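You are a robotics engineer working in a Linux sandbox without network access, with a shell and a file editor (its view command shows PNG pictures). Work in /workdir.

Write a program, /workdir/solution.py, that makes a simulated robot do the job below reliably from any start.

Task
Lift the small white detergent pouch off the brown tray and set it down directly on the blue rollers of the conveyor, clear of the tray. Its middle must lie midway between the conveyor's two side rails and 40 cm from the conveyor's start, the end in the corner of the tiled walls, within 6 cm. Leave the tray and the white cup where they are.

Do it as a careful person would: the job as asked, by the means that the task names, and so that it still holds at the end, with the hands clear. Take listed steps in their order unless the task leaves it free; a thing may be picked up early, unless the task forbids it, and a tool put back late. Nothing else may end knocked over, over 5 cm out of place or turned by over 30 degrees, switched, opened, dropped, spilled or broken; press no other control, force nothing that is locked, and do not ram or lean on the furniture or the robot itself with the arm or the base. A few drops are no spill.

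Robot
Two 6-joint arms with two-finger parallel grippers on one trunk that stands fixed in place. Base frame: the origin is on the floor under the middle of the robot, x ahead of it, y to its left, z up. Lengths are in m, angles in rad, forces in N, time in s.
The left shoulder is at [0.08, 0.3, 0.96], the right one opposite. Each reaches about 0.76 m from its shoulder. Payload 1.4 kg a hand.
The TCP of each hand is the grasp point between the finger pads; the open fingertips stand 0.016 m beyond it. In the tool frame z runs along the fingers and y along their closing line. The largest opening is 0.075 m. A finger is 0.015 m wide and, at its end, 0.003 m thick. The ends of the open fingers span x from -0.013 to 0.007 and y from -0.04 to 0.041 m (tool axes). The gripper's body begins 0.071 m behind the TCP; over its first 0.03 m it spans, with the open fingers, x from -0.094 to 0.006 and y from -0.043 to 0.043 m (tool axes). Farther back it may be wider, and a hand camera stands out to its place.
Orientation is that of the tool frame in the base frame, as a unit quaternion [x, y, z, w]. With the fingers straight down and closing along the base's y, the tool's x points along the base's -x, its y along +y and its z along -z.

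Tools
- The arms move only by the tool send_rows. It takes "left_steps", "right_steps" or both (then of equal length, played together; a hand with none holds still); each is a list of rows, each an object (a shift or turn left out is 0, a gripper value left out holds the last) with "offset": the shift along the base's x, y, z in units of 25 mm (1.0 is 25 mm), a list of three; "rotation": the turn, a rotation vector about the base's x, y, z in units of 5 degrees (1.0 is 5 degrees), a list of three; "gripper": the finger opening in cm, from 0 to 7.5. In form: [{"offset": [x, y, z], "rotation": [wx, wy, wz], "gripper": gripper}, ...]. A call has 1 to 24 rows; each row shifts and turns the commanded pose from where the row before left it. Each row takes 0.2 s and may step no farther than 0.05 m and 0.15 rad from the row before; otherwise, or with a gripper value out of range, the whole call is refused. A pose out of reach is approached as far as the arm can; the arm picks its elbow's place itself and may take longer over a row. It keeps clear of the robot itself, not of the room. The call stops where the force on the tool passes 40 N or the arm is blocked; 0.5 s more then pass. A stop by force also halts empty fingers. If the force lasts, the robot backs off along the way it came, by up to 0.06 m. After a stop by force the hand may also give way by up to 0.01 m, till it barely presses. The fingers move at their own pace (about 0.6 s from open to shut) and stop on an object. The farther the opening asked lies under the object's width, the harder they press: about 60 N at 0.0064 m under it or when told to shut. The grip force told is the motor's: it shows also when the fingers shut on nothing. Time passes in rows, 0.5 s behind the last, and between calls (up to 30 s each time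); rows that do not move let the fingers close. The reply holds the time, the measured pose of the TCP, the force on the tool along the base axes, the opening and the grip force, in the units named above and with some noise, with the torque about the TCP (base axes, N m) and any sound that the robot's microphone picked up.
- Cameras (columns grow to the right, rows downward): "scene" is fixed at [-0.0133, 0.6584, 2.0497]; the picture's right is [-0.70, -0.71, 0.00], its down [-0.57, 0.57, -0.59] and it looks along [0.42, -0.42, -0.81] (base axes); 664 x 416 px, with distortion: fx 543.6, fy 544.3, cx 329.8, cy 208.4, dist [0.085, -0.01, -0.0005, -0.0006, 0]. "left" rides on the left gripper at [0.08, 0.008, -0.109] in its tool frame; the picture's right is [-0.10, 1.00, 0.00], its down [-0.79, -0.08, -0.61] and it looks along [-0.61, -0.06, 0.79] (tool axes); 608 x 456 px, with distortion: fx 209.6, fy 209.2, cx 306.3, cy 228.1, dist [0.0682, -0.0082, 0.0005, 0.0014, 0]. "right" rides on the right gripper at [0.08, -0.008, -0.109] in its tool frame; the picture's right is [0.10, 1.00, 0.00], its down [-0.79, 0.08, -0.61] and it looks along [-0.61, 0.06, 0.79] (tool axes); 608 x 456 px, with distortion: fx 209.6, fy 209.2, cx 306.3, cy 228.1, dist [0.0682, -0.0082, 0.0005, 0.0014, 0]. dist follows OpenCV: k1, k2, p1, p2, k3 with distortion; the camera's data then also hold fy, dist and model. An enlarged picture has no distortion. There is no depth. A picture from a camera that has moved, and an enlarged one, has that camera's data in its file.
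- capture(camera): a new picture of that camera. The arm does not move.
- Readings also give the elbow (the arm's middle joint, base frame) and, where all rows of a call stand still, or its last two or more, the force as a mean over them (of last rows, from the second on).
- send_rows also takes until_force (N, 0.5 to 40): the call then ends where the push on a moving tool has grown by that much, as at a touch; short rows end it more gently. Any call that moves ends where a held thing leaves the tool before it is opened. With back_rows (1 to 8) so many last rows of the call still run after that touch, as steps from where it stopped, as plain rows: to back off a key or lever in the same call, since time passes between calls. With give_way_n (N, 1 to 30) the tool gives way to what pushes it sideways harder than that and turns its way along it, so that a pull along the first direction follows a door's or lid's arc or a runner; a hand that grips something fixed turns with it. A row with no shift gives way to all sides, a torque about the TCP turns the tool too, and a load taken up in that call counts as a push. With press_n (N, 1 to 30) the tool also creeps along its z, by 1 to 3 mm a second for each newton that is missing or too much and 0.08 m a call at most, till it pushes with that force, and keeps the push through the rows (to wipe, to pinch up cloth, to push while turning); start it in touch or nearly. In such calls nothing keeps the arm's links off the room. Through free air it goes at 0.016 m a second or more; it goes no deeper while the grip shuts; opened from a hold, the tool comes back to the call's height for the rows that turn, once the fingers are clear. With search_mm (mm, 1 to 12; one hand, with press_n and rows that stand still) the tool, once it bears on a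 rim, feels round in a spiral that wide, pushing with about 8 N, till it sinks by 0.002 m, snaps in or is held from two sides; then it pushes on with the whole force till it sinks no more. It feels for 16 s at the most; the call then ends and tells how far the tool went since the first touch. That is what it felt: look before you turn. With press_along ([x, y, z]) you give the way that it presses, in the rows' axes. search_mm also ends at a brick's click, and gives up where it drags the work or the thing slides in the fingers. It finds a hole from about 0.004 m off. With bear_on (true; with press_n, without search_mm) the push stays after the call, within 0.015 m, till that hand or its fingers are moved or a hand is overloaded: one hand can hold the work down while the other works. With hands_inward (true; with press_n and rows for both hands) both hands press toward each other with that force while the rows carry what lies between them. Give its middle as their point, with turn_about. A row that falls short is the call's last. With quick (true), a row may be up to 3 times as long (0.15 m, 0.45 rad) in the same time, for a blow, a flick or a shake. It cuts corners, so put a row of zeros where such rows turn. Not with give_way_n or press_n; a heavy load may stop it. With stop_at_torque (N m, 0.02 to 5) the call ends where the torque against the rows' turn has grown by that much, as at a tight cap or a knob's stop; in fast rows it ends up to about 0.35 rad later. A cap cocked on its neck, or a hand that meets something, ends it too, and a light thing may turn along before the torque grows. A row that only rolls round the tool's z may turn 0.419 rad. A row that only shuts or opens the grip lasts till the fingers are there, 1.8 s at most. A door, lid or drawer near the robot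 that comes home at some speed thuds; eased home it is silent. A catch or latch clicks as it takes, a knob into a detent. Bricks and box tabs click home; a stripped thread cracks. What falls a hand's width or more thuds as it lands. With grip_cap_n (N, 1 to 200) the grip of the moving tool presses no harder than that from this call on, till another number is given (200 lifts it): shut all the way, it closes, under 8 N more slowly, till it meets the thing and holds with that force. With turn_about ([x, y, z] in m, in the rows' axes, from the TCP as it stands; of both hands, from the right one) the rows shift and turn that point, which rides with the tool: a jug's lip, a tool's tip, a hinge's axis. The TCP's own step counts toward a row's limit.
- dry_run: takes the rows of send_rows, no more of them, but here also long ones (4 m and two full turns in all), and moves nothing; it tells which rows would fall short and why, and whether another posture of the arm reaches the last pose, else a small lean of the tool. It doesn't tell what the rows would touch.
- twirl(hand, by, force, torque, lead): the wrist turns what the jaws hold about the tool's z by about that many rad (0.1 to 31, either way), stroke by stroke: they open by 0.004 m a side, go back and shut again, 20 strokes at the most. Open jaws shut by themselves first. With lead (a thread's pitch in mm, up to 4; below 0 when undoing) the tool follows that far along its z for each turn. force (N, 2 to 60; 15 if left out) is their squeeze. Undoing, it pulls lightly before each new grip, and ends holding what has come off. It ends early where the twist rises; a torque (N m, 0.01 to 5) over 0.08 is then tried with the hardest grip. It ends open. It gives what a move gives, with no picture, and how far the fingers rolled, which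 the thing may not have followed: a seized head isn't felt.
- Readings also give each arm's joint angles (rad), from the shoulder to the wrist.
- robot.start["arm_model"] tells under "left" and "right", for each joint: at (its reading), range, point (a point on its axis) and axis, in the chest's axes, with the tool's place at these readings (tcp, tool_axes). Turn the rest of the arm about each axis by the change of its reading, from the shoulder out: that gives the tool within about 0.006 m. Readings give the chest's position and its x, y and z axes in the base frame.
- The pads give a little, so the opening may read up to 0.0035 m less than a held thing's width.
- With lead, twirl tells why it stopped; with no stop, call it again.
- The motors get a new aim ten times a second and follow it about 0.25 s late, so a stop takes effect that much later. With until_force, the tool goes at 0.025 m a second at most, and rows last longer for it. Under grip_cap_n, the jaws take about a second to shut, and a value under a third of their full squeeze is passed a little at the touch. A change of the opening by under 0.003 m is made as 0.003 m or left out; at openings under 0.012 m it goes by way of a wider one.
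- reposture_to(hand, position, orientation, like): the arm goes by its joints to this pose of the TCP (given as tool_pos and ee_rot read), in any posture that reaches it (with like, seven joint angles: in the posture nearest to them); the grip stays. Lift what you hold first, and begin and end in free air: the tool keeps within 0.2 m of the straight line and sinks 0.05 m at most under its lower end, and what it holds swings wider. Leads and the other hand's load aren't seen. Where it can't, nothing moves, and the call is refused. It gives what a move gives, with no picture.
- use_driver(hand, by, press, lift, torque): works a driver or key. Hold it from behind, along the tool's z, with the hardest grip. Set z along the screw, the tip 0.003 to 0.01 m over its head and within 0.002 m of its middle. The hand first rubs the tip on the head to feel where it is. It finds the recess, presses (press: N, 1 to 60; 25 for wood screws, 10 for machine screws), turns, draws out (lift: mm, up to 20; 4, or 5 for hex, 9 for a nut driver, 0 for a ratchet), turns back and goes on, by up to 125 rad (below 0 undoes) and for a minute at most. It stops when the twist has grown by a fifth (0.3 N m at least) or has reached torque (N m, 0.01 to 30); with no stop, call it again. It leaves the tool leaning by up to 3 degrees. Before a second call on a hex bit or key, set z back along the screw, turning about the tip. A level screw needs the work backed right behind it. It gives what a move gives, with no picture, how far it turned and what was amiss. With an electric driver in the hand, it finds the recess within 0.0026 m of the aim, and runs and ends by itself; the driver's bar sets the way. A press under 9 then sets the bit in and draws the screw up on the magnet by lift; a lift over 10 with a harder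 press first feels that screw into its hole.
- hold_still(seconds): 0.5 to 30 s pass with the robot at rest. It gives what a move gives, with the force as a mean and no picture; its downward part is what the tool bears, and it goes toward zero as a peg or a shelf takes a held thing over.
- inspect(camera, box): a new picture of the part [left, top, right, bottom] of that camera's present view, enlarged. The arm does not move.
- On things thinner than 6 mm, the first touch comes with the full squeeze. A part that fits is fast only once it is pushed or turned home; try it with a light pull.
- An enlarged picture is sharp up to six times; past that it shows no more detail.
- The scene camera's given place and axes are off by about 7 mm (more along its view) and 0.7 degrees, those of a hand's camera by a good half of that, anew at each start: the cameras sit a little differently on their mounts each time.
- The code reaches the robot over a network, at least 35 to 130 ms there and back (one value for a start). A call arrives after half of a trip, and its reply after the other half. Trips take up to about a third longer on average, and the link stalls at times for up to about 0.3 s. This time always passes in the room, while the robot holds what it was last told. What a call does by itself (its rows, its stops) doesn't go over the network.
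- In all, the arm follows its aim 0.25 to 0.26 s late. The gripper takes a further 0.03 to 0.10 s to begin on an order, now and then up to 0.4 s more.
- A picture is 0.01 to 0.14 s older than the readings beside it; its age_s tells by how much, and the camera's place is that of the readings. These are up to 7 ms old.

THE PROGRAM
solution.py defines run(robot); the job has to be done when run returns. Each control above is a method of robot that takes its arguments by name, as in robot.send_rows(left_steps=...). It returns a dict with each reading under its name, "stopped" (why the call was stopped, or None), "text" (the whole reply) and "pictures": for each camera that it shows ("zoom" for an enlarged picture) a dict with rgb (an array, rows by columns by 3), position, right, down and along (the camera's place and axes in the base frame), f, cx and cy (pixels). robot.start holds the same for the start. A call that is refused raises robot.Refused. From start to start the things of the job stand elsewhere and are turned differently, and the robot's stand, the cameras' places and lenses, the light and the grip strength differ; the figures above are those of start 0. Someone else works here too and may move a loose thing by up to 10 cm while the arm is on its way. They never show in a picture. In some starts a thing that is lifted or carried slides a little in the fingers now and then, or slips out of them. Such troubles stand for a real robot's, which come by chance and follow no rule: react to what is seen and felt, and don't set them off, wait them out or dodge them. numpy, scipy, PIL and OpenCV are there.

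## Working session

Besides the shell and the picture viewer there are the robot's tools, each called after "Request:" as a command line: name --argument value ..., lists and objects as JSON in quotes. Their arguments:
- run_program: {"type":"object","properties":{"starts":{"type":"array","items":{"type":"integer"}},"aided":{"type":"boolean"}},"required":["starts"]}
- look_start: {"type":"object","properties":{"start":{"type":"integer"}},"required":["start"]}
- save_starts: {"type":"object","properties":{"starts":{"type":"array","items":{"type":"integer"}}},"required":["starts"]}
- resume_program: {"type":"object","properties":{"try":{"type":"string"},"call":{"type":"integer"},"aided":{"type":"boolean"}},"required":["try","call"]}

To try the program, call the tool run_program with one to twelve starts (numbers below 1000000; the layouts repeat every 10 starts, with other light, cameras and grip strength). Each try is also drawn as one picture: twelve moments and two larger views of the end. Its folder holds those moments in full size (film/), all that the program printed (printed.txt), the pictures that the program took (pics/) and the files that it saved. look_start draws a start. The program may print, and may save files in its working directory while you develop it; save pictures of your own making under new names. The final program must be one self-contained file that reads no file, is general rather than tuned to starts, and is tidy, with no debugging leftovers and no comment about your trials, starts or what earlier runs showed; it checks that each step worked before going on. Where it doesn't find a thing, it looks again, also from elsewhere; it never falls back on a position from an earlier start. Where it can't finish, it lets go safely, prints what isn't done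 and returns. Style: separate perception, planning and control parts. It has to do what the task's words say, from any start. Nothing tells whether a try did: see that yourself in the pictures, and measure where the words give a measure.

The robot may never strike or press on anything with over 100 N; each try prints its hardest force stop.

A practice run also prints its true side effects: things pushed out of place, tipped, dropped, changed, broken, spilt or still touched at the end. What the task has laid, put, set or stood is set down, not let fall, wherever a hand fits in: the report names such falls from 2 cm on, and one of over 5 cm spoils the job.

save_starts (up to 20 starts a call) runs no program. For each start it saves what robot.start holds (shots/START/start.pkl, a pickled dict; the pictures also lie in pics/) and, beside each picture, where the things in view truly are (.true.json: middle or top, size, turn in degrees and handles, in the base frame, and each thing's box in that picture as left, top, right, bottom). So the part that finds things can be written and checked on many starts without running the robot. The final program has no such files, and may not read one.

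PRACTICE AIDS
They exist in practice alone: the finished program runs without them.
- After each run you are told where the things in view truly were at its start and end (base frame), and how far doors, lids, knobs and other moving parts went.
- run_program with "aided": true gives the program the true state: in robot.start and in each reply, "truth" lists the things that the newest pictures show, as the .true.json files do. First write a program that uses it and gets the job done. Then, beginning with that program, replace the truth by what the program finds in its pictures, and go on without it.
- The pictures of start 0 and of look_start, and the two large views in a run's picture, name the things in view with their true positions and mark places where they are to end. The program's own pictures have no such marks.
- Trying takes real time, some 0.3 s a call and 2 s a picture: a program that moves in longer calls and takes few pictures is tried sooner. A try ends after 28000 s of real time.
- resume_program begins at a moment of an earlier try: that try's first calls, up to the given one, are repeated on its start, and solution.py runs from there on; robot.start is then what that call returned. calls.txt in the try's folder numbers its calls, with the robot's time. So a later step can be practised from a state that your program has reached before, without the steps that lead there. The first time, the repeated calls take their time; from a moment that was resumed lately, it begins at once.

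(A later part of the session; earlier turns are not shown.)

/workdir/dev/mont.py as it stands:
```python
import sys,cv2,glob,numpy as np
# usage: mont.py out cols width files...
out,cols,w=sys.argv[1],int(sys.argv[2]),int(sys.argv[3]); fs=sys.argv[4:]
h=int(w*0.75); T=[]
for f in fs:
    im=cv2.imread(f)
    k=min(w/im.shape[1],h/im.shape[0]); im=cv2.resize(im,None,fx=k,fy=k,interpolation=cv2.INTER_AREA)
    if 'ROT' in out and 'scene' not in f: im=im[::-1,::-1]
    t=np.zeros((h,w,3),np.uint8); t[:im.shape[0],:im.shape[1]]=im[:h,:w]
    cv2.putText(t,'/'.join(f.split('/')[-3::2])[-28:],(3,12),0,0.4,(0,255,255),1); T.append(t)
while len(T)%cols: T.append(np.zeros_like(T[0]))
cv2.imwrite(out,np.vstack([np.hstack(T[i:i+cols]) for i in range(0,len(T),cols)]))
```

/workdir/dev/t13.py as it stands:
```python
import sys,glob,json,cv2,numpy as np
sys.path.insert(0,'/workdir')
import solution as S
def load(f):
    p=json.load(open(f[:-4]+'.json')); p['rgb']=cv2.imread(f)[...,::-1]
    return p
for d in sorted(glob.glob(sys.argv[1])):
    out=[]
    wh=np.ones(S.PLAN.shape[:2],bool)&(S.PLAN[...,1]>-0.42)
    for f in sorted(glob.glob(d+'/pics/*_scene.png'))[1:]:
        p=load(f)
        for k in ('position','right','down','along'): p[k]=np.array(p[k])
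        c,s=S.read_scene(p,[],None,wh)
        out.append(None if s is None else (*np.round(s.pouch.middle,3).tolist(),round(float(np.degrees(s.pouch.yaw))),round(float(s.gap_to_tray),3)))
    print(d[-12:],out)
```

Request:
run_program --starts '[412340,523451,634562,745673,856784,967895,178906,289017,390128,401239]'

```text
start 412340: the program ran to its end; ended at 35 s after 20 calls; force stops 0; side effects: none; picture: runs/020_start412340/film.png
truly, at the start (base frame, m): small detergent pouch middle [0.58, -0.151, 0.899], turned -180.0 degrees; start of the tray conveyor top [0.585, 0.22, 0.87], turned -90.0 degrees; conveyor start button middle [0.354, -0.29, 0.735], slid to -0.0 (shut 0.0, open 0.004); conveyor stop button middle [0.354, -0.37, 0.735], slid to -0.0 (shut 0.0, open 0.004); conveyor roller 12 middle [0.585, -0.278, 0.849], turned to 0.0 degrees (shut 0.0, open 360.0); conveyor roller 3 middle [0.585, 0.334, 0.849], turned to 0.0 degrees (shut 0.0, open 360.0); conveyor roller 4 middle [0.585, 0.266, 0.849], turned to 0.0 degrees (shut 0.0, open 360.0); conveyor roller 13 middle [0.585, -0.346, 0.849], turned to 0.0 degrees (shut 0.0, open 360.0); canteen tray middle [0.58, -0.21, 0.88], turned -90.0 degrees; conveyor roller 2 middle [0.585, 0.402, 0.849], turned to 0.0 degrees (shut 0.0, open 360.0); conveyor roller 5 middle [0.585, 0.198, 0.849], turned to 0.0 degrees (shut 0.0, open 360.0); conveyor roller 14 middle [0.585, -0.414, 0.849], turned to 0.0 degrees (shut 0.0, open 360.0); coffee cup middle [0.495, -0.55, 0.905], turned -180.0 degrees; conveyor roller 1 middle [0.585, 0.47, 0.849], turned to 0.0 degrees (shut 0.0, open 360.0); conveyor roller 6 middle [0.585, 0.13, 0.849], turned to 0.0 degrees (shut 0.0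, open 360.0); conveyor roller 15 middle [0.585, -0.482, 0.849], turned to 0.0 degrees (shut 0.0, open 360.0)
truly, at the end (base frame, m): small detergent pouch middle [0.582, 0.093, 0.895]; start of the tray conveyor top [0.585, 0.22, 0.87], turned -90.0 degrees; conveyor stop button middle [0.354, -0.37, 0.735], slid to -0.0 (shut 0.0, open 0.004); conveyor start button middle [0.354, -0.29, 0.735], slid to -0.0 (shut 0.0, open 0.004); tray sponge middle [0.12, 0.66, 1.066], turned 90.0 degrees; coffee cup middle [0.495, -0.55, 0.905], turned -180.0 degrees; tray sponge middle [0.01, 0.66, 1.066], turned 90.0 degrees; conveyor roller 2 middle [0.585, 0.402, 0.849], turned to 0.0 degrees (shut 0.0, open 360.0); conveyor roller 3 middle [0.585, 0.334, 0.849], turned to 0.0 degrees (shut 0.0, open 360.0); conveyor roller 14 middle [0.585, -0.414, 0.849], turned to 0.0 degrees (shut 0.0, open 360.0); conveyor roller 13 middle [0.585, -0.346, 0.849], turned to -0.4 degrees (shut 0.0, open 360.0); conveyor roller 1 middle [0.585, 0.47, 0.849], turned to 0.0 degrees (shut 0.0, open 360.0); conveyor roller 15 middle [0.585, -0.482, 0.849], turned to 0.0 degrees (shut 0.0, open 360.0); conveyor roller 4 middle [0.585, 0.266, 0.849], turned to 0.0 degrees (shut 0.0, open 360.0); conveyor roller 12 middle [0.585, -0.278, 0.849], turned to -0.4 degrees (shut 0.0, open 360.0); conveyor roller 16 middle [0.585, -0.55, 0.849], turned to -0.0 degrees (shut 0.0, open 360.0)
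truly, parts that move: conveyor start button slides from 0 (shut) to 4 (open) mm: -0 at the start, -0 to -0 on the way, -0 at the end; conveyor stop button slides from 0 (shut) to 4 (open) mm: -0 at the start, -0 to -0 on the way, -0 at the end; conveyor roller 12 turns from 0 (shut) to 360 (open) degrees: 0 at the start, -0.4 to 0.1 on the way, -0.4 at the end; conveyor roller 3 turns from 0 (shut) to 360 (open) degrees: 0 at the start, 0 to 0 on the way, 0 at the end; conveyor roller 4 turns from 0 (shut) to 360 (open) degrees: 0 at the start, 0 to 0 on the way, 0 at the end; conveyor roller 13 turns from 0 (shut) to 360 (open) degrees: 0 at the start, -0.4 to 0.1 on the way, -0.4 at the end; conveyor roller 2 turns from 0 (shut) to 360 (open) degrees: 0 at the start, 0 to 0 on the way, 0 at the end; conveyor roller 5 turns from 0 (shut) to 360 (open) degrees: 0 at the start, 0 to 0 on the way, 0 at the end
Done: the pouch lies 3.0 cm from its goal, clear of the tray.

start 523451: the program ran to its end; ended at 74 s after 43 calls; force stops 0; side effects: none; picture: runs/020_start523451/film.png
truly, at the start (base frame, m): small detergent pouch middle [0.53, -0.151, 0.899], turned -180.0 degrees; start of the tray conveyor top [0.535, 0.22, 0.87], turned -90.0 degrees; conveyor start button middle [0.304, -0.29, 0.735], slid to -0.0 (shut 0.0, open 0.004); conveyor stop button middle [0.304, -0.37, 0.735], slid to -0.0 (shut 0.0, open 0.004); conveyor roller 12 middle [0.535, -0.278, 0.849], turned to 0.0 degrees (shut 0.0, open 360.0); conveyor roller 3 middle [0.535, 0.334, 0.849], turned to 0.0 degrees (shut 0.0, open 360.0); conveyor roller 4 middle [0.535, 0.266, 0.849], turned to 0.0 degrees (shut 0.0, open 360.0); conveyor roller 13 middle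 [0.535, -0.346, 0.849], turned to 0.0 degrees (shut 0.0, open 360.0); canteen tray middle [0.53, -0.21, 0.88], turned -90.0 degrees; conveyor roller 2 middle [0.535, 0.402, 0.849], turned to 0.0 degrees (shut 0.0, open 360.0); conveyor roller 5 middle [0.535, 0.198, 0.849], turned to 0.0 degrees (shut 0.0, open 360.0); conveyor roller 14 middle [0.535, -0.414, 0.849], turned to 0.0 degrees (shut 0.0, open 360.0); conveyor roller 10 middle [0.535, -0.142, 0.849], turned to 0.0 degrees (shut 0.0, open 360.0); conveyor roller 1 middle [0.535, 0.47, 0.849], turned to 0.0 degrees (shut 0.0, open 360.0); conveyor roller 6 middle [0.535, 0.13, 0.849], turned to 0.0 degrees (shut 0.0, open 360.0); conveyor roller 15 middle [0.535, -0.482, 0.849], turned to 0.0 degrees (shut 0.0, open 360.0)
truly, at the end (base frame, m): small detergent pouch middle [0.522, 0.111, 0.892]; start of the tray conveyor top [0.535, 0.22, 0.87], turned -90.0 degrees; conveyor stop button middle [0.304, -0.37, 0.735], slid to -0.0 (shut 0.0, open 0.004); coffee cup middle [0.471, -0.55, 0.905], turned -180.0 degrees; conveyor roller 14 middle [0.535, -0.414, 0.849], turned to 0.0 degrees (shut 0.0, open 360.0); conveyor roller 13 middle [0.535, -0.346, 0.849], turned to -15.0 degrees (shut 0.0, open 360.0); conveyor roller 2 middle [0.535, 0.402, 0.849], turned to 0.0 degrees (shut 0.0, open 360.0); conveyor roller 15 middle [0.535, -0.482, 0.849], turned to 0.0 degrees (shut 0.0, open 360.0); conveyor roller 3 middle [0.535, 0.334, 0.849], turned to 0.0 degrees (shut 0.0, open 360.0); conveyor roller 1 middle [0.535, 0.47, 0.849], turned to 0.0 degrees (shut 0.0, open 360.0); conveyor roller 12 middle [0.535, -0.278, 0.849], turned to -15.0 degrees (shut 0.0, open 360.0); conveyor roller 4 middle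 [0.535, 0.266, 0.849], turned to 0.0 degrees (shut 0.0, open 360.0); conveyor roller 16 middle [0.535, -0.55, 0.849], turned to -0.0 degrees (shut 0.0, open 360.0); canteen tray middle [0.53, -0.205, 0.879], turned -90.0 degrees; conveyor roller 11 middle [0.535, -0.21, 0.849], turned to -15.0 degrees (shut 0.0, open 360.0); conveyor roller 5 middle [0.535, 0.198, 0.849], turned to 0.0 degrees (shut 0.0, open 360.0)
truly, parts that move: conveyor start button slides from 0 (shut) to 4 (open) mm: -0 at the start, -0 to -0 on the way, -0 at the end; conveyor stop button slides from 0 (shut) to 4 (open) mm: -0 at the start, -0 to -0 on the way, -0 at the end; conveyor roller 12 turns from 0 (shut) to 360 (open) degrees: 0 at the start, -15 to 0 on the way, -15 at the end; conveyor roller 3 turns from 0 (shut) to 360 (open) degrees: 0 at the start, 0 to 0 on the way, 0 at the end; conveyor roller 4 turns from 0 (shut) to 360 (open) degrees: 0 at the start, 0 to 0 on the way, 0 at the end; conveyor roller 13 turns from 0 (shut) to 360 (open) degrees: 0 at the start, -15 to 0 on the way, -15 at the end; conveyor roller 2 turns from 0 (shut) to 360 (open) degrees: 0 at the start, 0 to 0 on the way, 0 at the end; conveyor roller 5 turns from 0 (shut) to 360 (open) degrees: 0 at the start, 0 to 0 on the way, 0 at the end
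Looking again: the pouch is not where it was seen.
Done: the pouch lies 2.1 cm from its goal, clear of the tray.

start 634562: the program ran to its end; ended at 46 s after 26 calls; force stops 0; side effects: none; picture: runs/020_start634562/film.png
truly, at the start (base frame, m): small detergent pouch middle [0.58, -0.151, 0.899], turned -180.0 degrees; start of the tray conveyor top [0.585, 0.22, 0.87], turned -90.0 degrees; conveyor start button middle [0.354, -0.29, 0.735], slid to -0.0 (shut 0.0, open 0.004); conveyor stop button middle [0.354, -0.37, 0.735], slid to -0.0 (shut 0.0, open 0.004); conveyor roller 12 middle [0.585, -0.278, 0.849], turned to 0.0 degrees (shut 0.0, open 360.0); conveyor roller 3 middle [0.585, 0.334, 0.849], turned to 0.0 degrees (shut 0.0, open 360.0); conveyor roller 4 middle [0.585, 0.266, 0.849], turned to 0.0 degrees (shut 0.0, open 360.0); conveyor roller 13 middle [0.585, -0.346, 0.849], turned to 0.0 degrees (shut 0.0, open 360.0); canteen tray middle [0.58, -0.21, 0.88], turned -90.0 degrees; conveyor roller 11 middle [0.585, -0.21, 0.849], turned to 0.0 degrees (shut 0.0, open 360.0); conveyor roller 2 middle [0.585, 0.402, 0.849], turned to 0.0 degrees (shut 0.0, open 360.0); conveyor roller 5 middle [0.585, 0.198, 0.849], turned to 0.0 degrees (shut 0.0, open 360.0); conveyor roller 14 middle [0.585, -0.414, 0.849], turned to 0.0 degrees (shut 0.0, open 360.0); conveyor roller 10 middle [0.585, -0.142, 0.849], turned to 0.0 degrees (shut 0.0, open 360.0); conveyor roller 1 middle [0.585, 0.47, 0.849], turned to 0.0 degrees (shut 0.0, open 360.0); conveyor roller 6 middle [0.585, 0.13, 0.849], turned to 0.0 degrees (shut 0.0, open 360.0)
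truly, at the end (base frame, m): small detergent pouch middle [0.587, 0.096, 0.893]; start of the tray conveyor top [0.585, 0.22, 0.87], turned -90.0 degrees; conveyor stop button middle [0.354, -0.37, 0.735], slid to -0.0 (shut 0.0, open 0.004); conveyor start button middle [0.354, -0.29, 0.735], slid to -0.0 (shut 0.0, open 0.004); coffee cup middle [0.525, -0.55, 0.905], turned -180.0 degrees; conveyor roller 14 middle [0.585, -0.414, 0.849], turned to 0.0 degrees (shut 0.0, open 360.0); conveyor roller 13 middle [0.585, -0.346, 0.849], turned to -0.1 degrees (shut 0.0, open 360.0); conveyor roller 2 middle [0.585, 0.402, 0.849], turned to 0.0 degrees (shut 0.0, open 360.0); conveyor roller 15 middle [0.585, -0.482, 0.849], turned to 0.0 degrees (shut 0.0, open 360.0); conveyor roller 3 middle [0.585, 0.334, 0.849], turned to 0.0 degrees (shut 0.0, open 360.0); conveyor roller 1 middle [0.585, 0.47, 0.849], turned to 0.0 degrees (shut 0.0, open 360.0); conveyor roller 12 middle [0.585, -0.278, 0.849], turned to -0.1 degrees (shut 0.0, open 360.0); conveyor roller 4 middle [0.585, 0.266, 0.849], turned to 0.0 degrees (shut 0.0, open 360.0); conveyor roller 16 middle [0.585, -0.55, 0.849], turned to -0.0 degrees (shut 0.0, open 360.0); canteen tray middle [0.58, -0.21, 0.88], turned -90.0 degrees; conveyor roller 11 middle [0.585, -0.21, 0.849], turned to -0.1 degrees (shut 0.0, open 360.0)
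truly, parts that move: conveyor start button slides from 0 (shut) to 4 (open) mm: -0 at the start, -0 to -0 on the way, -0 at the end; conveyor stop button slides from 0 (shut) to 4 (open) mm: -0 at the start, -0 to -0 on the way, -0 at the end; conveyor roller 12 turns from 0 (shut) to 360 (open) degrees: 0 at the start, -0.1 to 0.1 on the way, -0.1 at the end; conveyor roller 3 turns from 0 (shut) to 360 (open) degrees: 0 at the start, 0 to 0 on the way, 0 at the end; conveyor roller 4 turns from 0 (shut) to 360 (open) degrees: 0 at the start, 0 to 0 on the way, 0 at the end; conveyor roller 13 turns from 0 (shut) to 360 (open) degrees: 0 at the start, -0.1 to 0 on the way, -0.1 at the end; conveyor roller 11 turns from 0 (shut) to 360 (open) degrees: 0 at the start, -0.1 to 0.1 on the way, -0.1 at the end; conveyor roller 2 turns from 0 (shut) to 360 (open) degrees: 0 at the start, 0 to 0 on the way, 0 at the end
Looking again: the pouch is not where it was seen.
Done: the pouch lies 2.5 cm from its goal, clear of the tray.

start 745673: the program ran to its end; ended at 34 s after 19 calls; force stops 0; side effects: none; picture: runs/020_start745673/film.png
truly, at the start (base frame, m): small detergent pouch middle [0.53, -0.201, 0.899], turned -180.0 degrees; start of the tray conveyor top [0.535, 0.17, 0.87], turned -90.0 degrees; conveyor start button middle [0.304, -0.34, 0.735], slid to -0.0 (shut 0.0, open 0.004); conveyor stop button middle [0.304, -0.42, 0.735], slid to -0.0 (shut 0.0, open 0.004); canteen tray middle [0.53, -0.26, 0.88], turned -90.0 degrees; conveyor roller 3 middle [0.535, 0.284, 0.849], turned to 0.0 degrees (shut 0.0, open 360.0); conveyor roller 12 middle [0.535, -0.328, 0.849], turned to 0.0 degrees (shut 0.0, open 360.0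); conveyor roller 11 middle [0.535, -0.26, 0.849], turned to 0.0 degrees (shut 0.0, open 360.0); conveyor roller 2 middle [0.535, 0.352, 0.849], turned to 0.0 degrees (shut 0.0, open 360.0); conveyor roller 4 middle [0.535, 0.216, 0.849], turned to 0.0 degrees (shut 0.0, open 360.0); conveyor roller 13 middle [0.535, -0.396, 0.849], turned to 0.0 degrees (shut 0.0, open 360.0); conveyor roller 10 middle [0.535, -0.192, 0.849], turned to 0.0 degrees (shut 0.0, open 360.0); conveyor roller 1 middle [0.535, 0.42, 0.849], turned to 0.0 degrees (shut 0.0, open 360.0); conveyor roller 5 middle [0.535, 0.148, 0.849], turned to 0.0 degrees (shut 0.0, open 360.0); conveyor roller 14 middle [0.535, -0.464, 0.849], turned to 0.0 degrees (shut 0.0, open 360.0); conveyor roller 9 middle [0.535, -0.124, 0.849], turned to 0.0 degrees (shut 0.0, open 360.0)
truly, at the end (base frame, m): small detergent pouch middle [0.529, 0.049, 0.894]; start of the tray conveyor top [0.535, 0.17, 0.87], turned -90.0 degrees; conveyor stop button middle [0.304, -0.42, 0.735], slid to -0.0 (shut 0.0, open 0.004); conveyor start button middle [0.304, -0.34, 0.735], slid to -0.0 (shut 0.0, open 0.004); conveyor roller 13 middle [0.535, -0.396, 0.849], turned to -0.6 degrees (shut 0.0, open 360.0); conveyor roller 1 middle [0.535, 0.42, 0.849], turned to 0.0 degrees (shut 0.0, open 360.0); conveyor roller 2 middle [0.535, 0.352, 0.849], turned to 0.0 degrees (shut 0.0, open 360.0); conveyor roller 14 middle [0.535, -0.464, 0.849], turned to 0.0 degrees (shut 0.0, open 360.0); conveyor roller 12 middle [0.535, -0.328, 0.849], turned to -0.6 degrees (shut 0.0, open 360.0); canteen tray middle [0.53, -0.26, 0.88], turned -90.0 degrees; conveyor roller 3 middle [0.535, 0.284, 0.849], turned to 0.0 degrees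 (shut 0.0, open 360.0); conveyor roller 15 middle [0.535, -0.532, 0.849], turned to 0.0 degrees (shut 0.0, open 360.0); conveyor roller 11 middle [0.535, -0.26, 0.849], turned to -0.6 degrees (shut 0.0, open 360.0); conveyor roller 4 middle [0.535, 0.216, 0.849], turned to 0.0 degrees (shut 0.0, open 360.0); conveyor roller 16 middle [0.535, -0.6, 0.849], turned to -0.0 degrees (shut 0.0, open 360.0); conveyor roller 10 middle [0.535, -0.192, 0.849], turned to -0.6 degrees (shut 0.0, open 360.0)
truly, parts that move: conveyor start button slides from 0 (shut) to 4 (open) mm: -0 at the start, -0 to -0 on the way, -0 at the end; conveyor stop button slides from 0 (shut) to 4 (open) mm: -0 at the start, -0 to -0 on the way, -0 at the end; conveyor roller 3 turns from 0 (shut) to 360 (open) degrees: 0 at the start, 0 to 0 on the way, 0 at the end; conveyor roller 12 turns from 0 (shut) to 360 (open) degrees: 0 at the start, -0.6 to 0.1 on the way, -0.6 at the end; conveyor roller 11 turns from 0 (shut) to 360 (open) degrees: 0 at the start, -0.6 to 0.1 on the way, -0.6 at the end; conveyor roller 2 turns from 0 (shut) to 360 (open) degrees: 0 at the start, 0 to 0 on the way, 0 at the end; conveyor roller 4 turns from 0 (shut) to 360 (open) degrees: 0 at the start, 0 to 0 on the way, 0 at the end; conveyor roller 13 turns from 0 (shut) to 360 (open) degrees: 0 at the start, -0.6 to 0.1 on the way, -0.6 at the end
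Done: the pouch lies 2.5 cm from its goal, clear of the tray.

start 856784: the program ran to its end; ended at 44 s after 26 calls; force stops 0; side effects: none; picture: runs/020_start856784/film.png
truly, at the start (base frame, m): small detergent pouch middle [0.53, -0.201, 0.899], turned -180.0 degrees; start of the tray conveyor top [0.535, 0.17, 0.87], turned -90.0 degrees; conveyor start button middle [0.304, -0.34, 0.735], slid to -0.0 (shut 0.0, open 0.004); conveyor stop button middle [0.304, -0.42, 0.735], slid to -0.0 (shut 0.0, open 0.004); canteen tray middle [0.53, -0.26, 0.88], turned -90.0 degrees; conveyor roller 3 middle [0.535, 0.284, 0.849], turned to 0.0 degrees (shut 0.0, open 360.0); conveyor roller 12 middle [0.535, -0.328, 0.849], turned to 0.0 degrees (shut 0.0, open 360.0); conveyor roller 11 middle [0.535, -0.26, 0.849], turned to 0.0 degrees (shut 0.0, open 360.0); conveyor roller 2 middle [0.535, 0.352, 0.849], turned to 0.0 degrees (shut 0.0, open 360.0); conveyor roller 4 middle [0.535, 0.216, 0.849], turned to 0.0 degrees (shut 0.0, open 360.0); conveyor roller 13 middle [0.535, -0.396, 0.849], turned to 0.0 degrees (shut 0.0, open 360.0); conveyor roller 10 middle [0.535, -0.192, 0.849], turned to 0.0 degrees (shut 0.0, open 360.0); conveyor roller 1 middle [0.535, 0.42, 0.849], turned to 0.0 degrees (shut 0.0, open 360.0); conveyor roller 5 middle [0.535, 0.148, 0.849], turned to 0.0 degrees (shut 0.0, open 360.0); conveyor roller 14 middle [0.535, -0.464, 0.849], turned to 0.0 degrees (shut 0.0, open 360.0); conveyor roller 9 middle [0.535, -0.124, 0.849], turned to 0.0 degrees (shut 0.0, open 360.0)
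truly, at the end (base frame, m): small detergent pouch middle [0.531, 0.054, 0.893]; start of the tray conveyor top [0.535, 0.17, 0.87], turned -90.0 degrees; conveyor stop button middle [0.304, -0.42, 0.735], slid to -0.0 (shut 0.0, open 0.004); conveyor start button middle [0.304, -0.34, 0.735], slid to -0.0 (shut 0.0, open 0.004); conveyor roller 13 middle [0.535, -0.396, 0.849], turned to -15.0 degrees (shut 0.0, open 360.0); conveyor roller 12 middle [0.535, -0.328, 0.849], turned to -15.0 degrees (shut 0.0, open 360.0); conveyor roller 14 middle [0.535, -0.464, 0.849], turned to 0.0 degrees (shut 0.0, open 360.0); canteen tray middle [0.53, -0.255, 0.879], turned -90.0 degrees; conveyor roller 1 middle [0.535, 0.42, 0.849], turned to 0.0 degrees (shut 0.0, open 360.0); conveyor roller 2 middle [0.535, 0.352, 0.849], turned to 0.0 degrees (shut 0.0, open 360.0); conveyor roller 11 middle [0.535, -0.26, 0.849], turned to -15.0 degrees (shut 0.0, open 360.0); conveyor roller 15 middle [0.535, -0.532, 0.849], turned to 0.0 degrees (shut 0.0, open 360.0); conveyor roller 3 middle [0.535, 0.284, 0.849], turned to 0.0 degrees (shut 0.0, open 360.0); conveyor roller 10 middle [0.535, -0.192, 0.849], turned to -15.0 degrees (shut 0.0, open 360.0); conveyor roller 16 middle [0.535, -0.6, 0.849], turned to -0.0 degrees (shut 0.0, open 360.0); conveyor roller 4 middle [0.535, 0.216, 0.849], turned to 0.0 degrees (shut 0.0, open 360.0)
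truly, parts that move: conveyor start button slides from 0 (shut) to 4 (open) mm: -0 at the start, -0 to -0 on the way, -0 at the end; conveyor stop button slides from 0 (shut) to 4 (open) mm: -0 at the start, -0 to -0 on the way, -0 at the end; conveyor roller 3 turns from 0 (shut) to 360 (open) degrees: 0 at the start, 0 to 0 on the way, 0 at the end; conveyor roller 12 turns from 0 (shut) to 360 (open) degrees: 0 at the start, -15 to 0 on the way, -15 at the end; conveyor roller 11 turns from 0 (shut) to 360 (open) degrees: 0 at the start, -15 to 0 on the way, -15 at the end; conveyor roller 2 turns from 0 (shut) to 360 (open) degrees: 0 at the start, 0 to 0 on the way, 0 at the end; conveyor roller 4 turns from 0 (shut) to 360 (open) degrees: 0 at the start, 0 to 0 on the way, 0 at the end; conveyor roller 13 turns from 0 (shut) to 360 (open) degrees: 0 at the start, -15 to 0 on the way, -15 at the end
Looking again: the pouch is not where it was seen.
Done: the pouch lies 1.8 cm from its goal, clear of the tray.

start 967895: the program ran to its end; ended at 35 s after 20 calls; force stops 0; side effects: none; picture: runs/020_start967895/film.png
truly, at the start (base frame, m): small detergent pouch middle [0.53, -0.101, 0.899], turned -180.0 degrees; start of the tray conveyor top [0.535, 0.27, 0.87], turned -90.0 degrees; conveyor roller 4 middle [0.535, 0.316, 0.849], turned to 0.0 degrees (shut 0.0, open 360.0); conveyor roller 5 middle [0.535, 0.248, 0.849], turned to 0.0 degrees (shut 0.0, open 360.0); conveyor stop button middle [0.304, -0.32, 0.735], slid to -0.0 (shut 0.0, open 0.004); conveyor roller 3 middle [0.535, 0.384, 0.849], turned to 0.0 degrees (shut 0.0, open 360.0); conveyor start button middle [0.304, -0.24, 0.735], slid to -0.0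 (shut 0.0, open 0.004); conveyor roller 6 middle [0.535, 0.18, 0.849], turned to 0.0 degrees (shut 0.0, open 360.0); conveyor roller 2 middle [0.535, 0.452, 0.849], turned to 0.0 degrees (shut 0.0, open 360.0); conveyor roller 13 middle [0.535, -0.296, 0.849], turned to 0.0 degrees (shut 0.0, open 360.0); conveyor roller 14 middle [0.535, -0.364, 0.849], turned to 0.0 degrees (shut 0.0, open 360.0); conveyor roller 7 middle [0.535, 0.112, 0.849], turned to 0.0 degrees (shut 0.0, open 360.0); conveyor roller 12 middle [0.535, -0.228, 0.849], turned to 0.0 degrees (shut 0.0, open 360.0); conveyor roller 1 middle [0.535, 0.52, 0.849], turned to 0.0 degrees (shut 0.0, open 360.0); canteen tray middle [0.53, -0.16, 0.88], turned -90.0 degrees; conveyor roller 15 middle [0.535, -0.432, 0.849], turned to 0.0 degrees (shut 0.0, open 360.0)
truly, at the end (base frame, m): small detergent pouch middle [0.54, 0.15, 0.894]; start of the tray conveyor top [0.535, 0.27, 0.87], turned -90.0 degrees; conveyor stop button middle [0.304, -0.32, 0.735], slid to -0.0 (shut 0.0, open 0.004); conveyor start button middle [0.304, -0.24, 0.735], slid to -0.0 (shut 0.0, open 0.004); conveyor roller 14 middle [0.535, -0.364, 0.849], turned to 0.0 degrees (shut 0.0, open 360.0); conveyor roller 15 middle [0.535, -0.432, 0.849], turned to 0.0 degrees (shut 0.0, open 360.0); conveyor roller 3 middle [0.535, 0.384, 0.849], turned to 0.0 degrees (shut 0.0, open 360.0); conveyor roller 2 middle [0.535, 0.452, 0.849], turned to 0.0 degrees (shut 0.0, open 360.0); conveyor roller 4 middle [0.535, 0.316, 0.849], turned to 0.0 degrees (shut 0.0, open 360.0); conveyor roller 16 middle [0.535, -0.5, 0.849], turned to -0.0 degrees (shut 0.0, open 360.0); conveyor roller 1 middle [0.535, 0.52, 0.849], turned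 to 0.0 degrees (shut 0.0, open 360.0); conveyor roller 5 middle [0.535, 0.248, 0.849], turned to 0.0 degrees (shut 0.0, open 360.0); tray sponge middle [0.07, 0.71, 1.066], turned 90.0 degrees; conveyor roller 17 middle [0.535, -0.568, 0.849], turned to 0.0 degrees (shut 0.0, open 360.0); canteen tray middle [0.53, -0.155, 0.879], turned -90.0 degrees; conveyor roller 6 middle [0.535, 0.18, 0.849], turned to -20.9 degrees (shut 0.0, open 360.0)
truly, parts that move: conveyor roller 4 turns from 0 (shut) to 360 (open) degrees: 0 at the start, 0 to 0 on the way, 0 at the end; conveyor roller 5 turns from 0 (shut) to 360 (open) degrees: 0 at the start, 0 to 0 on the way, 0 at the end; conveyor stop button slides from 0 (shut) to 4 (open) mm: -0 at the start, -0 to -0 on the way, -0 at the end; conveyor roller 3 turns from 0 (shut) to 360 (open) degrees: 0 at the start, 0 to 0 on the way, 0 at the end; conveyor start button slides from 0 (shut) to 4 (open) mm: -0 at the start, -0 to -0 on the way, -0 at the end; conveyor roller 6 turns from 0 (shut) to 360 (open) degrees: 0 at the start, -30.9 to 0 on the way, -20.9 at the end; conveyor roller 2 turns from 0 (shut) to 360 (open) degrees: 0 at the start, 0 to 0 on the way, 0 at the end; conveyor roller 13 turns from 0 (shut) to 360 (open) degrees: 0 at the start, 0 to 0 on the way, 0 at the end
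Done: the pouch lies 2.5 cm from its goal, clear of the tray.

start 178906: the program ran to its end; ended at 35 s after 19 calls; force stops 0; side effects: none; picture: runs/020_start178906/film.png
truly, at the start (base frame, m): small detergent pouch middle [0.63, -0.151, 0.899], turned -180.0 degrees; start of the tray conveyor top [0.635, 0.22, 0.87], turned -90.0 degrees; conveyor start button middle [0.404, -0.29, 0.735], slid to -0.0 (shut 0.0, open 0.004); conveyor stop button middle [0.404, -0.37, 0.735], slid to -0.0 (shut 0.0, open 0.004); conveyor roller 12 middle [0.635, -0.278, 0.849], turned to 0.0 degrees (shut 0.0, open 360.0); conveyor roller 4 middle [0.635, 0.266, 0.849], turned to 0.0 degrees (shut 0.0, open 360.0); conveyor roller 3 middle [0.635, 0.334, 0.849], turned to 0.0 degrees (shut 0.0, open 360.0); conveyor roller 13 middle [0.635, -0.346, 0.849], turned to 0.0 degrees (shut 0.0, open 360.0); canteen tray middle [0.63, -0.21, 0.88], turned -90.0 degrees; conveyor roller 11 middle [0.635, -0.21, 0.849], turned to 0.0 degrees (shut 0.0, open 360.0); conveyor roller 5 middle [0.635, 0.198, 0.849], turned to 0.0 degrees (shut 0.0, open 360.0); conveyor roller 2 middle [0.635, 0.402, 0.849], turned to 0.0 degrees (shut 0.0, open 360.0); conveyor roller 14 middle [0.635, -0.414, 0.849], turned to 0.0 degrees (shut 0.0, open 360.0); coffee cup middle [0.514, -0.55, 0.905], turned -180.0 degrees; conveyor roller 10 middle [0.635, -0.142, 0.849], turned to 0.0 degrees (shut 0.0, open 360.0); conveyor roller 6 middle [0.635, 0.13, 0.849], turned to 0.0 degrees (shut 0.0, open 360.0)
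truly, at the end (base frame, m): small detergent pouch middle [0.634, 0.1, 0.894]; start of the tray conveyor top [0.635, 0.22, 0.87], turned -90.0 degrees; conveyor stop button middle [0.404, -0.37, 0.735], slid to -0.0 (shut 0.0, open 0.004); conveyor start button middle [0.404, -0.29, 0.735], slid to -0.0 (shut 0.0, open 0.004); coffee cup middle [0.514, -0.55, 0.905], turned -180.0 degrees; conveyor roller 2 middle [0.635, 0.402, 0.849], turned to 0.0 degrees (shut 0.0, open 360.0); conveyor roller 14 middle [0.635, -0.414, 0.849], turned to 0.0 degrees (shut 0.0, open 360.0); conveyor roller 3 middle [0.635, 0.334, 0.849], turned to 0.0 degrees (shut 0.0, open 360.0); conveyor roller 13 middle [0.635, -0.346, 0.849], turned to -0.2 degrees (shut 0.0, open 360.0); conveyor roller 1 middle [0.635, 0.47, 0.849], turned to 0.0 degrees (shut 0.0, open 360.0); conveyor roller 15 middle [0.635, -0.482, 0.849], turned to 0.0 degrees (shut 0.0, open 360.0); conveyor roller 12 middle [0.635, -0.278, 0.849], turned to -0.2 degrees (shut 0.0, open 360.0); conveyor roller 4 middle [0.635, 0.266, 0.849], turned to 0.0 degrees (shut 0.0, open 360.0)
truly, parts that move: conveyor start button slides from 0 (shut) to 4 (open) mm: -0 at the start, -0 to -0 on the way, -0 at the end; conveyor stop button slides from 0 (shut) to 4 (open) mm: -0 at the start, -0 to -0 on the way, -0 at the end; conveyor roller 12 turns from 0 (shut) to 360 (open) degrees: 0 at the start, -0.3 to 0 on the way, -0.2 at the end; conveyor roller 4 turns from 0 (shut) to 360 (open) degrees: 0 at the start, 0 to 0 on the way, 0 at the end; conveyor roller 3 turns from 0 (shut) to 360 (open) degrees: 0 at the start, 0 to 0 on the way, 0 at the end; conveyor roller 13 turns from 0 (shut) to 360 (open) degrees: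 0 at the start, -0.3 to 0 on the way, -0.2 at the end; conveyor roller 11 turns from 0 (shut) to 360 (open) degrees: 0 at the start, -0.3 to 0 on the way, -0.3 at the end; conveyor roller 5 turns from 0 (shut) to 360 (open) degrees: 0 at the start, 0 to 0 on the way, 0 at the end
Done: the pouch lies 1.6 cm from its goal, clear of the tray.

start 289017: the program ran to its end; ended at 45 s after 26 calls; force stops 0; side effects: none; picture: runs/020_start289017/film.png
truly, at the start (base frame, m): small detergent pouch middle [0.53, -0.151, 0.899], turned -180.0 degrees; start of the tray conveyor top [0.535, 0.22, 0.87], turned -90.0 degrees; conveyor start button middle [0.304, -0.29, 0.735], slid to -0.0 (shut 0.0, open 0.004); conveyor stop button middle [0.304, -0.37, 0.735], slid to -0.0 (shut 0.0, open 0.004); conveyor roller 12 middle [0.535, -0.278, 0.849], turned to 0.0 degrees (shut 0.0, open 360.0); conveyor roller 4 middle [0.535, 0.266, 0.849], turned to 0.0 degrees (shut 0.0, open 360.0); conveyor roller 3 middle [0.535, 0.334, 0.849], turned to 0.0 degrees (shut 0.0, open 360.0); conveyor roller 13 middle [0.535, -0.346, 0.849], turned to 0.0 degrees (shut 0.0, open 360.0); canteen tray middle [0.53, -0.21, 0.88], turned -90.0 degrees; conveyor roller 11 middle [0.535, -0.21, 0.849], turned to 0.0 degrees (shut 0.0, open 360.0); conveyor roller 5 middle [0.535, 0.198, 0.849], turned to 0.0 degrees (shut 0.0, open 360.0); conveyor roller 2 middle [0.535, 0.402, 0.849], turned to 0.0 degrees (shut 0.0, open 360.0); conveyor roller 14 middle [0.535, -0.414, 0.849], turned to 0.0 degrees (shut 0.0, open 360.0); conveyor roller 10 middle [0.535, -0.142, 0.849], turned to 0.0 degrees (shut 0.0, open 360.0); conveyor roller 6 middle [0.535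, 0.13, 0.849], turned to 0.0 degrees (shut 0.0, open 360.0); conveyor roller 1 middle [0.535, 0.47, 0.849], turned to 0.0 degrees (shut 0.0, open 360.0)
truly, at the end (base frame, m): small detergent pouch middle [0.531, 0.087, 0.895]; start of the tray conveyor top [0.535, 0.22, 0.87], turned -90.0 degrees; conveyor stop button middle [0.304, -0.37, 0.735], slid to -0.0 (shut 0.0, open 0.004); conveyor start button middle [0.304, -0.29, 0.735], slid to -0.0 (shut 0.0, open 0.004); tray sponge middle [0.07, 0.66, 1.066], turned 90.0 degrees; conveyor roller 14 middle [0.535, -0.414, 0.849], turned to 0.0 degrees (shut 0.0, open 360.0); conveyor roller 13 middle [0.535, -0.346, 0.849], turned to -15.0 degrees (shut 0.0, open 360.0); conveyor roller 2 middle [0.535, 0.402, 0.849], turned to 0.0 degrees (shut 0.0, open 360.0); conveyor roller 3 middle [0.535, 0.334, 0.849], turned to 0.0 degrees (shut 0.0, open 360.0); conveyor roller 15 middle [0.535, -0.482, 0.849], turned to 0.0 degrees (shut 0.0, open 360.0); conveyor roller 1 middle [0.535, 0.47, 0.849], turned to 0.0 degrees (shut 0.0, open 360.0); conveyor roller 12 middle [0.535, -0.278, 0.849], turned to -15.0 degrees (shut 0.0, open 360.0); conveyor roller 4 middle [0.535, 0.266, 0.849], turned to 0.0 degrees (shut 0.0, open 360.0); conveyor roller 16 middle [0.535, -0.55, 0.849], turned to -0.0 degrees (shut 0.0, open 360.0); canteen tray middle [0.53, -0.205, 0.879], turned -90.0 degrees; conveyor roller 11 middle [0.535, -0.21, 0.849], turned to -15.0 degrees (shut 0.0, open 360.0)
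truly, parts that move: conveyor start button slides from 0 (shut) to 4 (open) mm: -0 at the start, -0 to -0 on the way, -0 at the end; conveyor stop button slides from 0 (shut) to 4 (open) mm: -0 at the start, -0 to -0 on the way, -0 at the end; conveyor roller 12 turns from 0 (shut) to 360 (open) degrees: 0 at the start, -15 to 0 on the way, -15 at the end; conveyor roller 4 turns from 0 (shut) to 360 (open) degrees: 0 at the start, 0 to 0 on the way, 0 at the end; conveyor roller 3 turns from 0 (shut) to 360 (open) degrees: 0 at the start, 0 to 0 on the way, 0 at the end; conveyor roller 13 turns from 0 (shut) to 360 (open) degrees: 0 at the start, -15 to 0 on the way, -15 at the end; conveyor roller 11 turns from 0 (shut) to 360 (open) degrees: 0 at the start, -15 to 0 on the way, -15 at the end; conveyor roller 5 turns from 0 (shut) to 360 (open) degrees: 0 at the start, 0 to 0 on the way, 0 at the end
Looking again: the pouch is not where it was seen.
Done: the pouch lies 3.4 cm from its goal, clear of the tray.

start 390128: the program ran to its end; ended at 49 s after 26 calls; force stops 0; side effects: none; picture: runs/020_start390128/film.png
truly, at the start (base frame, m): small detergent pouch middle [0.63, -0.151, 0.899], turned -180.0 degrees; conveyor start button middle [0.404, -0.29, 0.735], slid to -0.0 (shut 0.0, open 0.004); conveyor stop button middle [0.404, -0.37, 0.735], slid to -0.0 (shut 0.0, open 0.004); conveyor roller 12 middle [0.635, -0.278, 0.849], turned to 0.0 degrees (shut 0.0, open 360.0); conveyor roller 3 middle [0.635, 0.334, 0.849], turned to 0.0 degrees (shut 0.0, open 360.0); conveyor roller 4 middle [0.635, 0.266, 0.849], turned to 0.0 degrees (shut 0.0, open 360.0); conveyor roller 13 middle [0.635, -0.346, 0.849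], turned to 0.0 degrees (shut 0.0, open 360.0); canteen tray middle [0.63, -0.21, 0.88], turned -90.0 degrees; conveyor roller 11 middle [0.635, -0.21, 0.849], turned to 0.0 degrees (shut 0.0, open 360.0); conveyor roller 2 middle [0.635, 0.402, 0.849], turned to 0.0 degrees (shut 0.0, open 360.0); conveyor roller 5 middle [0.635, 0.198, 0.849], turned to 0.0 degrees (shut 0.0, open 360.0); conveyor roller 14 middle [0.635, -0.414, 0.849], turned to 0.0 degrees (shut 0.0, open 360.0); conveyor roller 10 middle [0.635, -0.142, 0.849], turned to 0.0 degrees (shut 0.0, open 360.0); conveyor roller 1 middle [0.635, 0.47, 0.849], turned to 0.0 degrees (shut 0.0, open 360.0); conveyor roller 6 middle [0.635, 0.13, 0.849], turned to 0.0 degrees (shut 0.0, open 360.0); conveyor roller 15 middle [0.635, -0.482, 0.849], turned to 0.0 degrees (shut 0.0, open 360.0)
truly, at the end (base frame, m): small detergent pouch middle [0.634, 0.093, 0.895]; start of the tray conveyor top [0.635, 0.22, 0.87], turned -90.0 degrees; conveyor stop button middle [0.404, -0.37, 0.735], slid to -0.0 (shut 0.0, open 0.004); conveyor start button middle [0.404, -0.29, 0.735], slid to -0.0 (shut 0.0, open 0.004); coffee cup middle [0.561, -0.55, 0.905], turned -180.0 degrees; conveyor roller 14 middle [0.635, -0.414, 0.849], turned to 0.0 degrees (shut 0.0, open 360.0); conveyor roller 13 middle [0.635, -0.346, 0.849], turned to -15.0 degrees (shut 0.0, open 360.0); conveyor roller 2 middle [0.635, 0.402, 0.849], turned to 0.0 degrees (shut 0.0, open 360.0); conveyor roller 15 middle [0.635, -0.482, 0.849], turned to 0.0 degrees (shut 0.0, open 360.0); conveyor roller 3 middle [0.635, 0.334, 0.849], turned to 0.0 degrees (shut 0.0, open 360.0); conveyor roller 1 middle [0.635, 0.47, 0.849], turned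 to 0.0 degrees (shut 0.0, open 360.0); conveyor roller 12 middle [0.635, -0.278, 0.849], turned to -15.0 degrees (shut 0.0, open 360.0)
truly, parts that move: conveyor start button slides from 0 (shut) to 4 (open) mm: -0 at the start, -0 to -0 on the way, -0 at the end; conveyor stop button slides from 0 (shut) to 4 (open) mm: -0 at the start, -0 to -0 on the way, -0 at the end; conveyor roller 12 turns from 0 (shut) to 360 (open) degrees: 0 at the start, -15 to 0 on the way, -15 at the end; conveyor roller 3 turns from 0 (shut) to 360 (open) degrees: 0 at the start, 0 to 0 on the way, 0 at the end; conveyor roller 4 turns from 0 (shut) to 360 (open) degrees: 0 at the start, 0 to 0 on the way, 0 at the end; conveyor roller 13 turns from 0 (shut) to 360 (open) degrees: 0 at the start, -15 to 0 on the way, -15 at the end; conveyor roller 11 turns from 0 (shut) to 360 (open) degrees: 0 at the start, -15 to 0 on the way, -15 at the end; conveyor roller 2 turns from 0 (shut) to 360 (open) degrees: 0 at the start, 0 to 0 on the way, 0 at the end
Looking again: the pouch is not where it was seen.
Done: the pouch lies 2.6 cm from its goal, clear of the tray.

start 401239: the program ran to its end; ended at 33 s after 19 calls; force stops 0; side effects: none; picture: runs/020_start401239/film.png
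truly, at the start (base frame, m): small detergent pouch middle [0.53, -0.201, 0.899], turned -180.0 degrees; start of the tray conveyor top [0.535, 0.17, 0.87], turned -90.0 degrees; conveyor start button middle [0.304, -0.34, 0.735], slid to -0.0 (shut 0.0, open 0.004); conveyor stop button middle [0.304, -0.42, 0.735], slid to -0.0 (shut 0.0, open 0.004); canteen tray middle [0.53, -0.26, 0.88], turned -90.0 degrees; conveyor roller 3 middle [0.535, 0.284, 0.849], turned to 0.0 degrees (shut 0.0, open 360.0); conveyor roller 2 middle [0.535, 0.352, 0.849], turned to 0.0 degrees (shut 0.0, open 360.0); conveyor roller 11 middle [0.535, -0.26, 0.849], turned to 0.0 degrees (shut 0.0, open 360.0); conveyor roller 10 middle [0.535, -0.192, 0.849], turned to 0.0 degrees (shut 0.0, open 360.0); conveyor roller 4 middle [0.535, 0.216, 0.849], turned to 0.0 degrees (shut 0.0, open 360.0); conveyor roller 12 middle [0.535, -0.328, 0.849], turned to 0.0 degrees (shut 0.0, open 360.0); conveyor roller 1 middle [0.535, 0.42, 0.849], turned to 0.0 degrees (shut 0.0, open 360.0); conveyor roller 9 middle [0.535, -0.124, 0.849], turned to 0.0 degrees (shut 0.0, open 360.0); conveyor roller 5 middle [0.535, 0.148, 0.849], turned to 0.0 degrees (shut 0.0, open 360.0); conveyor roller 13 middle [0.535, -0.396, 0.849], turned to 0.0 degrees (shut 0.0, open 360.0); conveyor roller 8 middle [0.535, -0.056, 0.849], turned to 0.0 degrees (shut 0.0, open 360.0)
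truly, at the end (base frame, m): small detergent pouch middle [0.52, 0.051, 0.893]; start of the tray conveyor top [0.535, 0.17, 0.87], turned -90.0 degrees; conveyor stop button middle [0.304, -0.42, 0.735], slid to -0.0 (shut 0.0, open 0.004); tray sponge middle [0.07, 0.61, 1.066], turned 90.0 degrees; conveyor start button middle [0.304, -0.34, 0.735], slid to -0.0 (shut 0.0, open 0.004); conveyor roller 13 middle [0.535, -0.396, 0.849], turned to -15.0 degrees (shut 0.0, open 360.0); conveyor roller 12 middle [0.535, -0.328, 0.849], turned to -15.0 degrees (shut 0.0, open 360.0); conveyor roller 14 middle [0.535, -0.464, 0.849], turned to 0.0 degrees (shut 0.0, open 360.0); conveyor roller 1 middle [0.535, 0.42, 0.849], turned to 0.0 degrees (shut 0.0, open 360.0); conveyor roller 2 middle [0.535, 0.352, 0.849], turned to 0.0 degrees (shut 0.0, open 360.0); canteen tray middle [0.53, -0.255, 0.879], turned -90.0 degrees; tray sponge middle [-0.04, 0.61, 1.066], turned 90.0 degrees; conveyor roller 11 middle [0.535, -0.26, 0.849], turned to -15.0 degrees (shut 0.0, open 360.0); conveyor roller 3 middle [0.535, 0.284, 0.849], turned to 0.0 degrees (shut 0.0, open 360.0); conveyor roller 15 middle [0.535, -0.532, 0.849], turned to 0.0 degrees (shut 0.0, open 360.0); conveyor roller 4 middle [0.535, 0.216, 0.849], turned to 0.0 degrees (shut 0.0, open 360.0)
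truly, parts that move: conveyor start button slides from 0 (shut) to 4 (open) mm: -0 at the start, -0 to -0 on the way, -0 at the end; conveyor stop button slides from 0 (shut) to 4 (open) mm: -0 at the start, -0 to -0 on the way, -0 at the end; conveyor roller 3 turns from 0 (shut) to 360 (open) degrees: 0 at the start, 0 to 0 on the way, 0 at the end; conveyor roller 2 turns from 0 (shut) to 360 (open) degrees: 0 at the start, 0 to 0 on the way, 0 at the end; conveyor roller 11 turns from 0 (shut) to 360 (open) degrees: 0 at the start, -15 to 0 on the way, -15 at the end; conveyor roller 10 turns from 0 (shut) to 360 (open) degrees: 0 at the start, 0 to 0 on the way, 0 at the end; conveyor roller 4 turns from 0 (shut) to 360 (open) degrees: 0 at the start, 0 to 0 on the way, 0 at the end; conveyor roller 12 turns from 0 (shut) to 360 (open) degrees: 0 at the start, -15 to 0 on the way, -15 at the end
Done: the pouch lies 2.5 cm from its goal, clear of the tray.
```

```bash
cd /workdir && python3 dev/t13.py 'runs/020_*'; python3 dev/mont.py /tmp/end.png 4 400 $(ls runs/020_start*/film/11_*) $(ls runs/020_start523451/pics/*_scene.png | tail -2); cmp solution.py runs/020_start401239/solution.py && echo same; cat runs/01[78]_*/printed.txt runs/020_*/printed.txt | grep Looking | sort | uniq -c; grep -l "not where" runs/01[78]_*/printed.txt runs/020_*/printed.txt | wc -l
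```

```text
_start178906 [(0.619, -0.133, 2, -0.148), (0.618, 0.115, 50, 0.042)]
_start289017 [(0.556, -0.147, -1, -0.155), (0.556, -0.147, -2, -0.155), (0.56, 0.095, 36, 0.031)]
_start390128 [(0.658, -0.149, 0, -0.153), (0.658, -0.149, 0, -0.153), (0.658, 0.095, 38, 0.033)]
_start401239 [(0.53, -0.21, -2, -0.153), (0.519, 0.041, 24, 0.045)]
_start412340 [(0.58, -0.147, -1, -0.152), (0.584, 0.096, 31, 0.041)]
_start523451 [(0.528, -0.16, -2, -0.153), (0.497, 0.098, 10, 0.06), (0.497, 0.098, 10, 0.06), (0.52, 0.098, -9, 0.061)]
_start634562 [(0.571, -0.158, -1, -0.152), (0.571, -0.158, -1, -0.152), (0.577, 0.088, 21, 0.052)]
_start745673 [(0.523, -0.197, -1, -0.152), (0.522, 0.055, 34, 0.048)]
_start856784 [(0.527, -0.207, -1, -0.152), (0.527, -0.207, -1, -0.152), (0.529, 0.049, 36, 0.045)]
_start967895 [(0.541, -0.088, -1, -0.152), (0.55, 0.162, 53, 0.035)]
same
      1 Looking again: the pouch is not in the jaws.
     19 Looking again: the pouch is not where it was seen.
18
```

View /tmp/end.png

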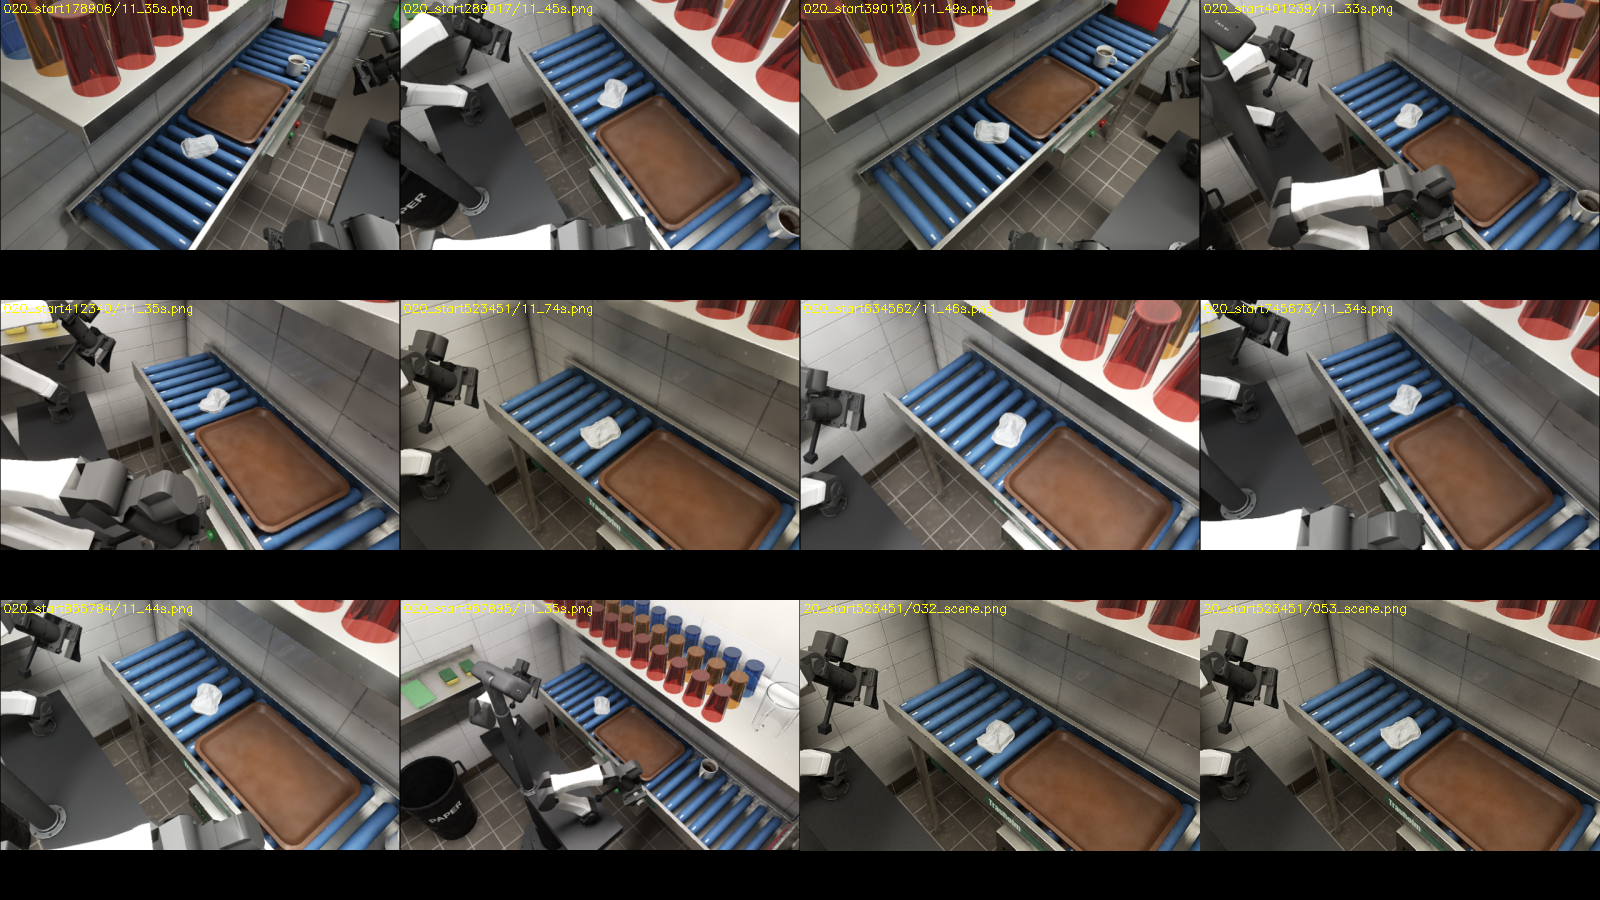

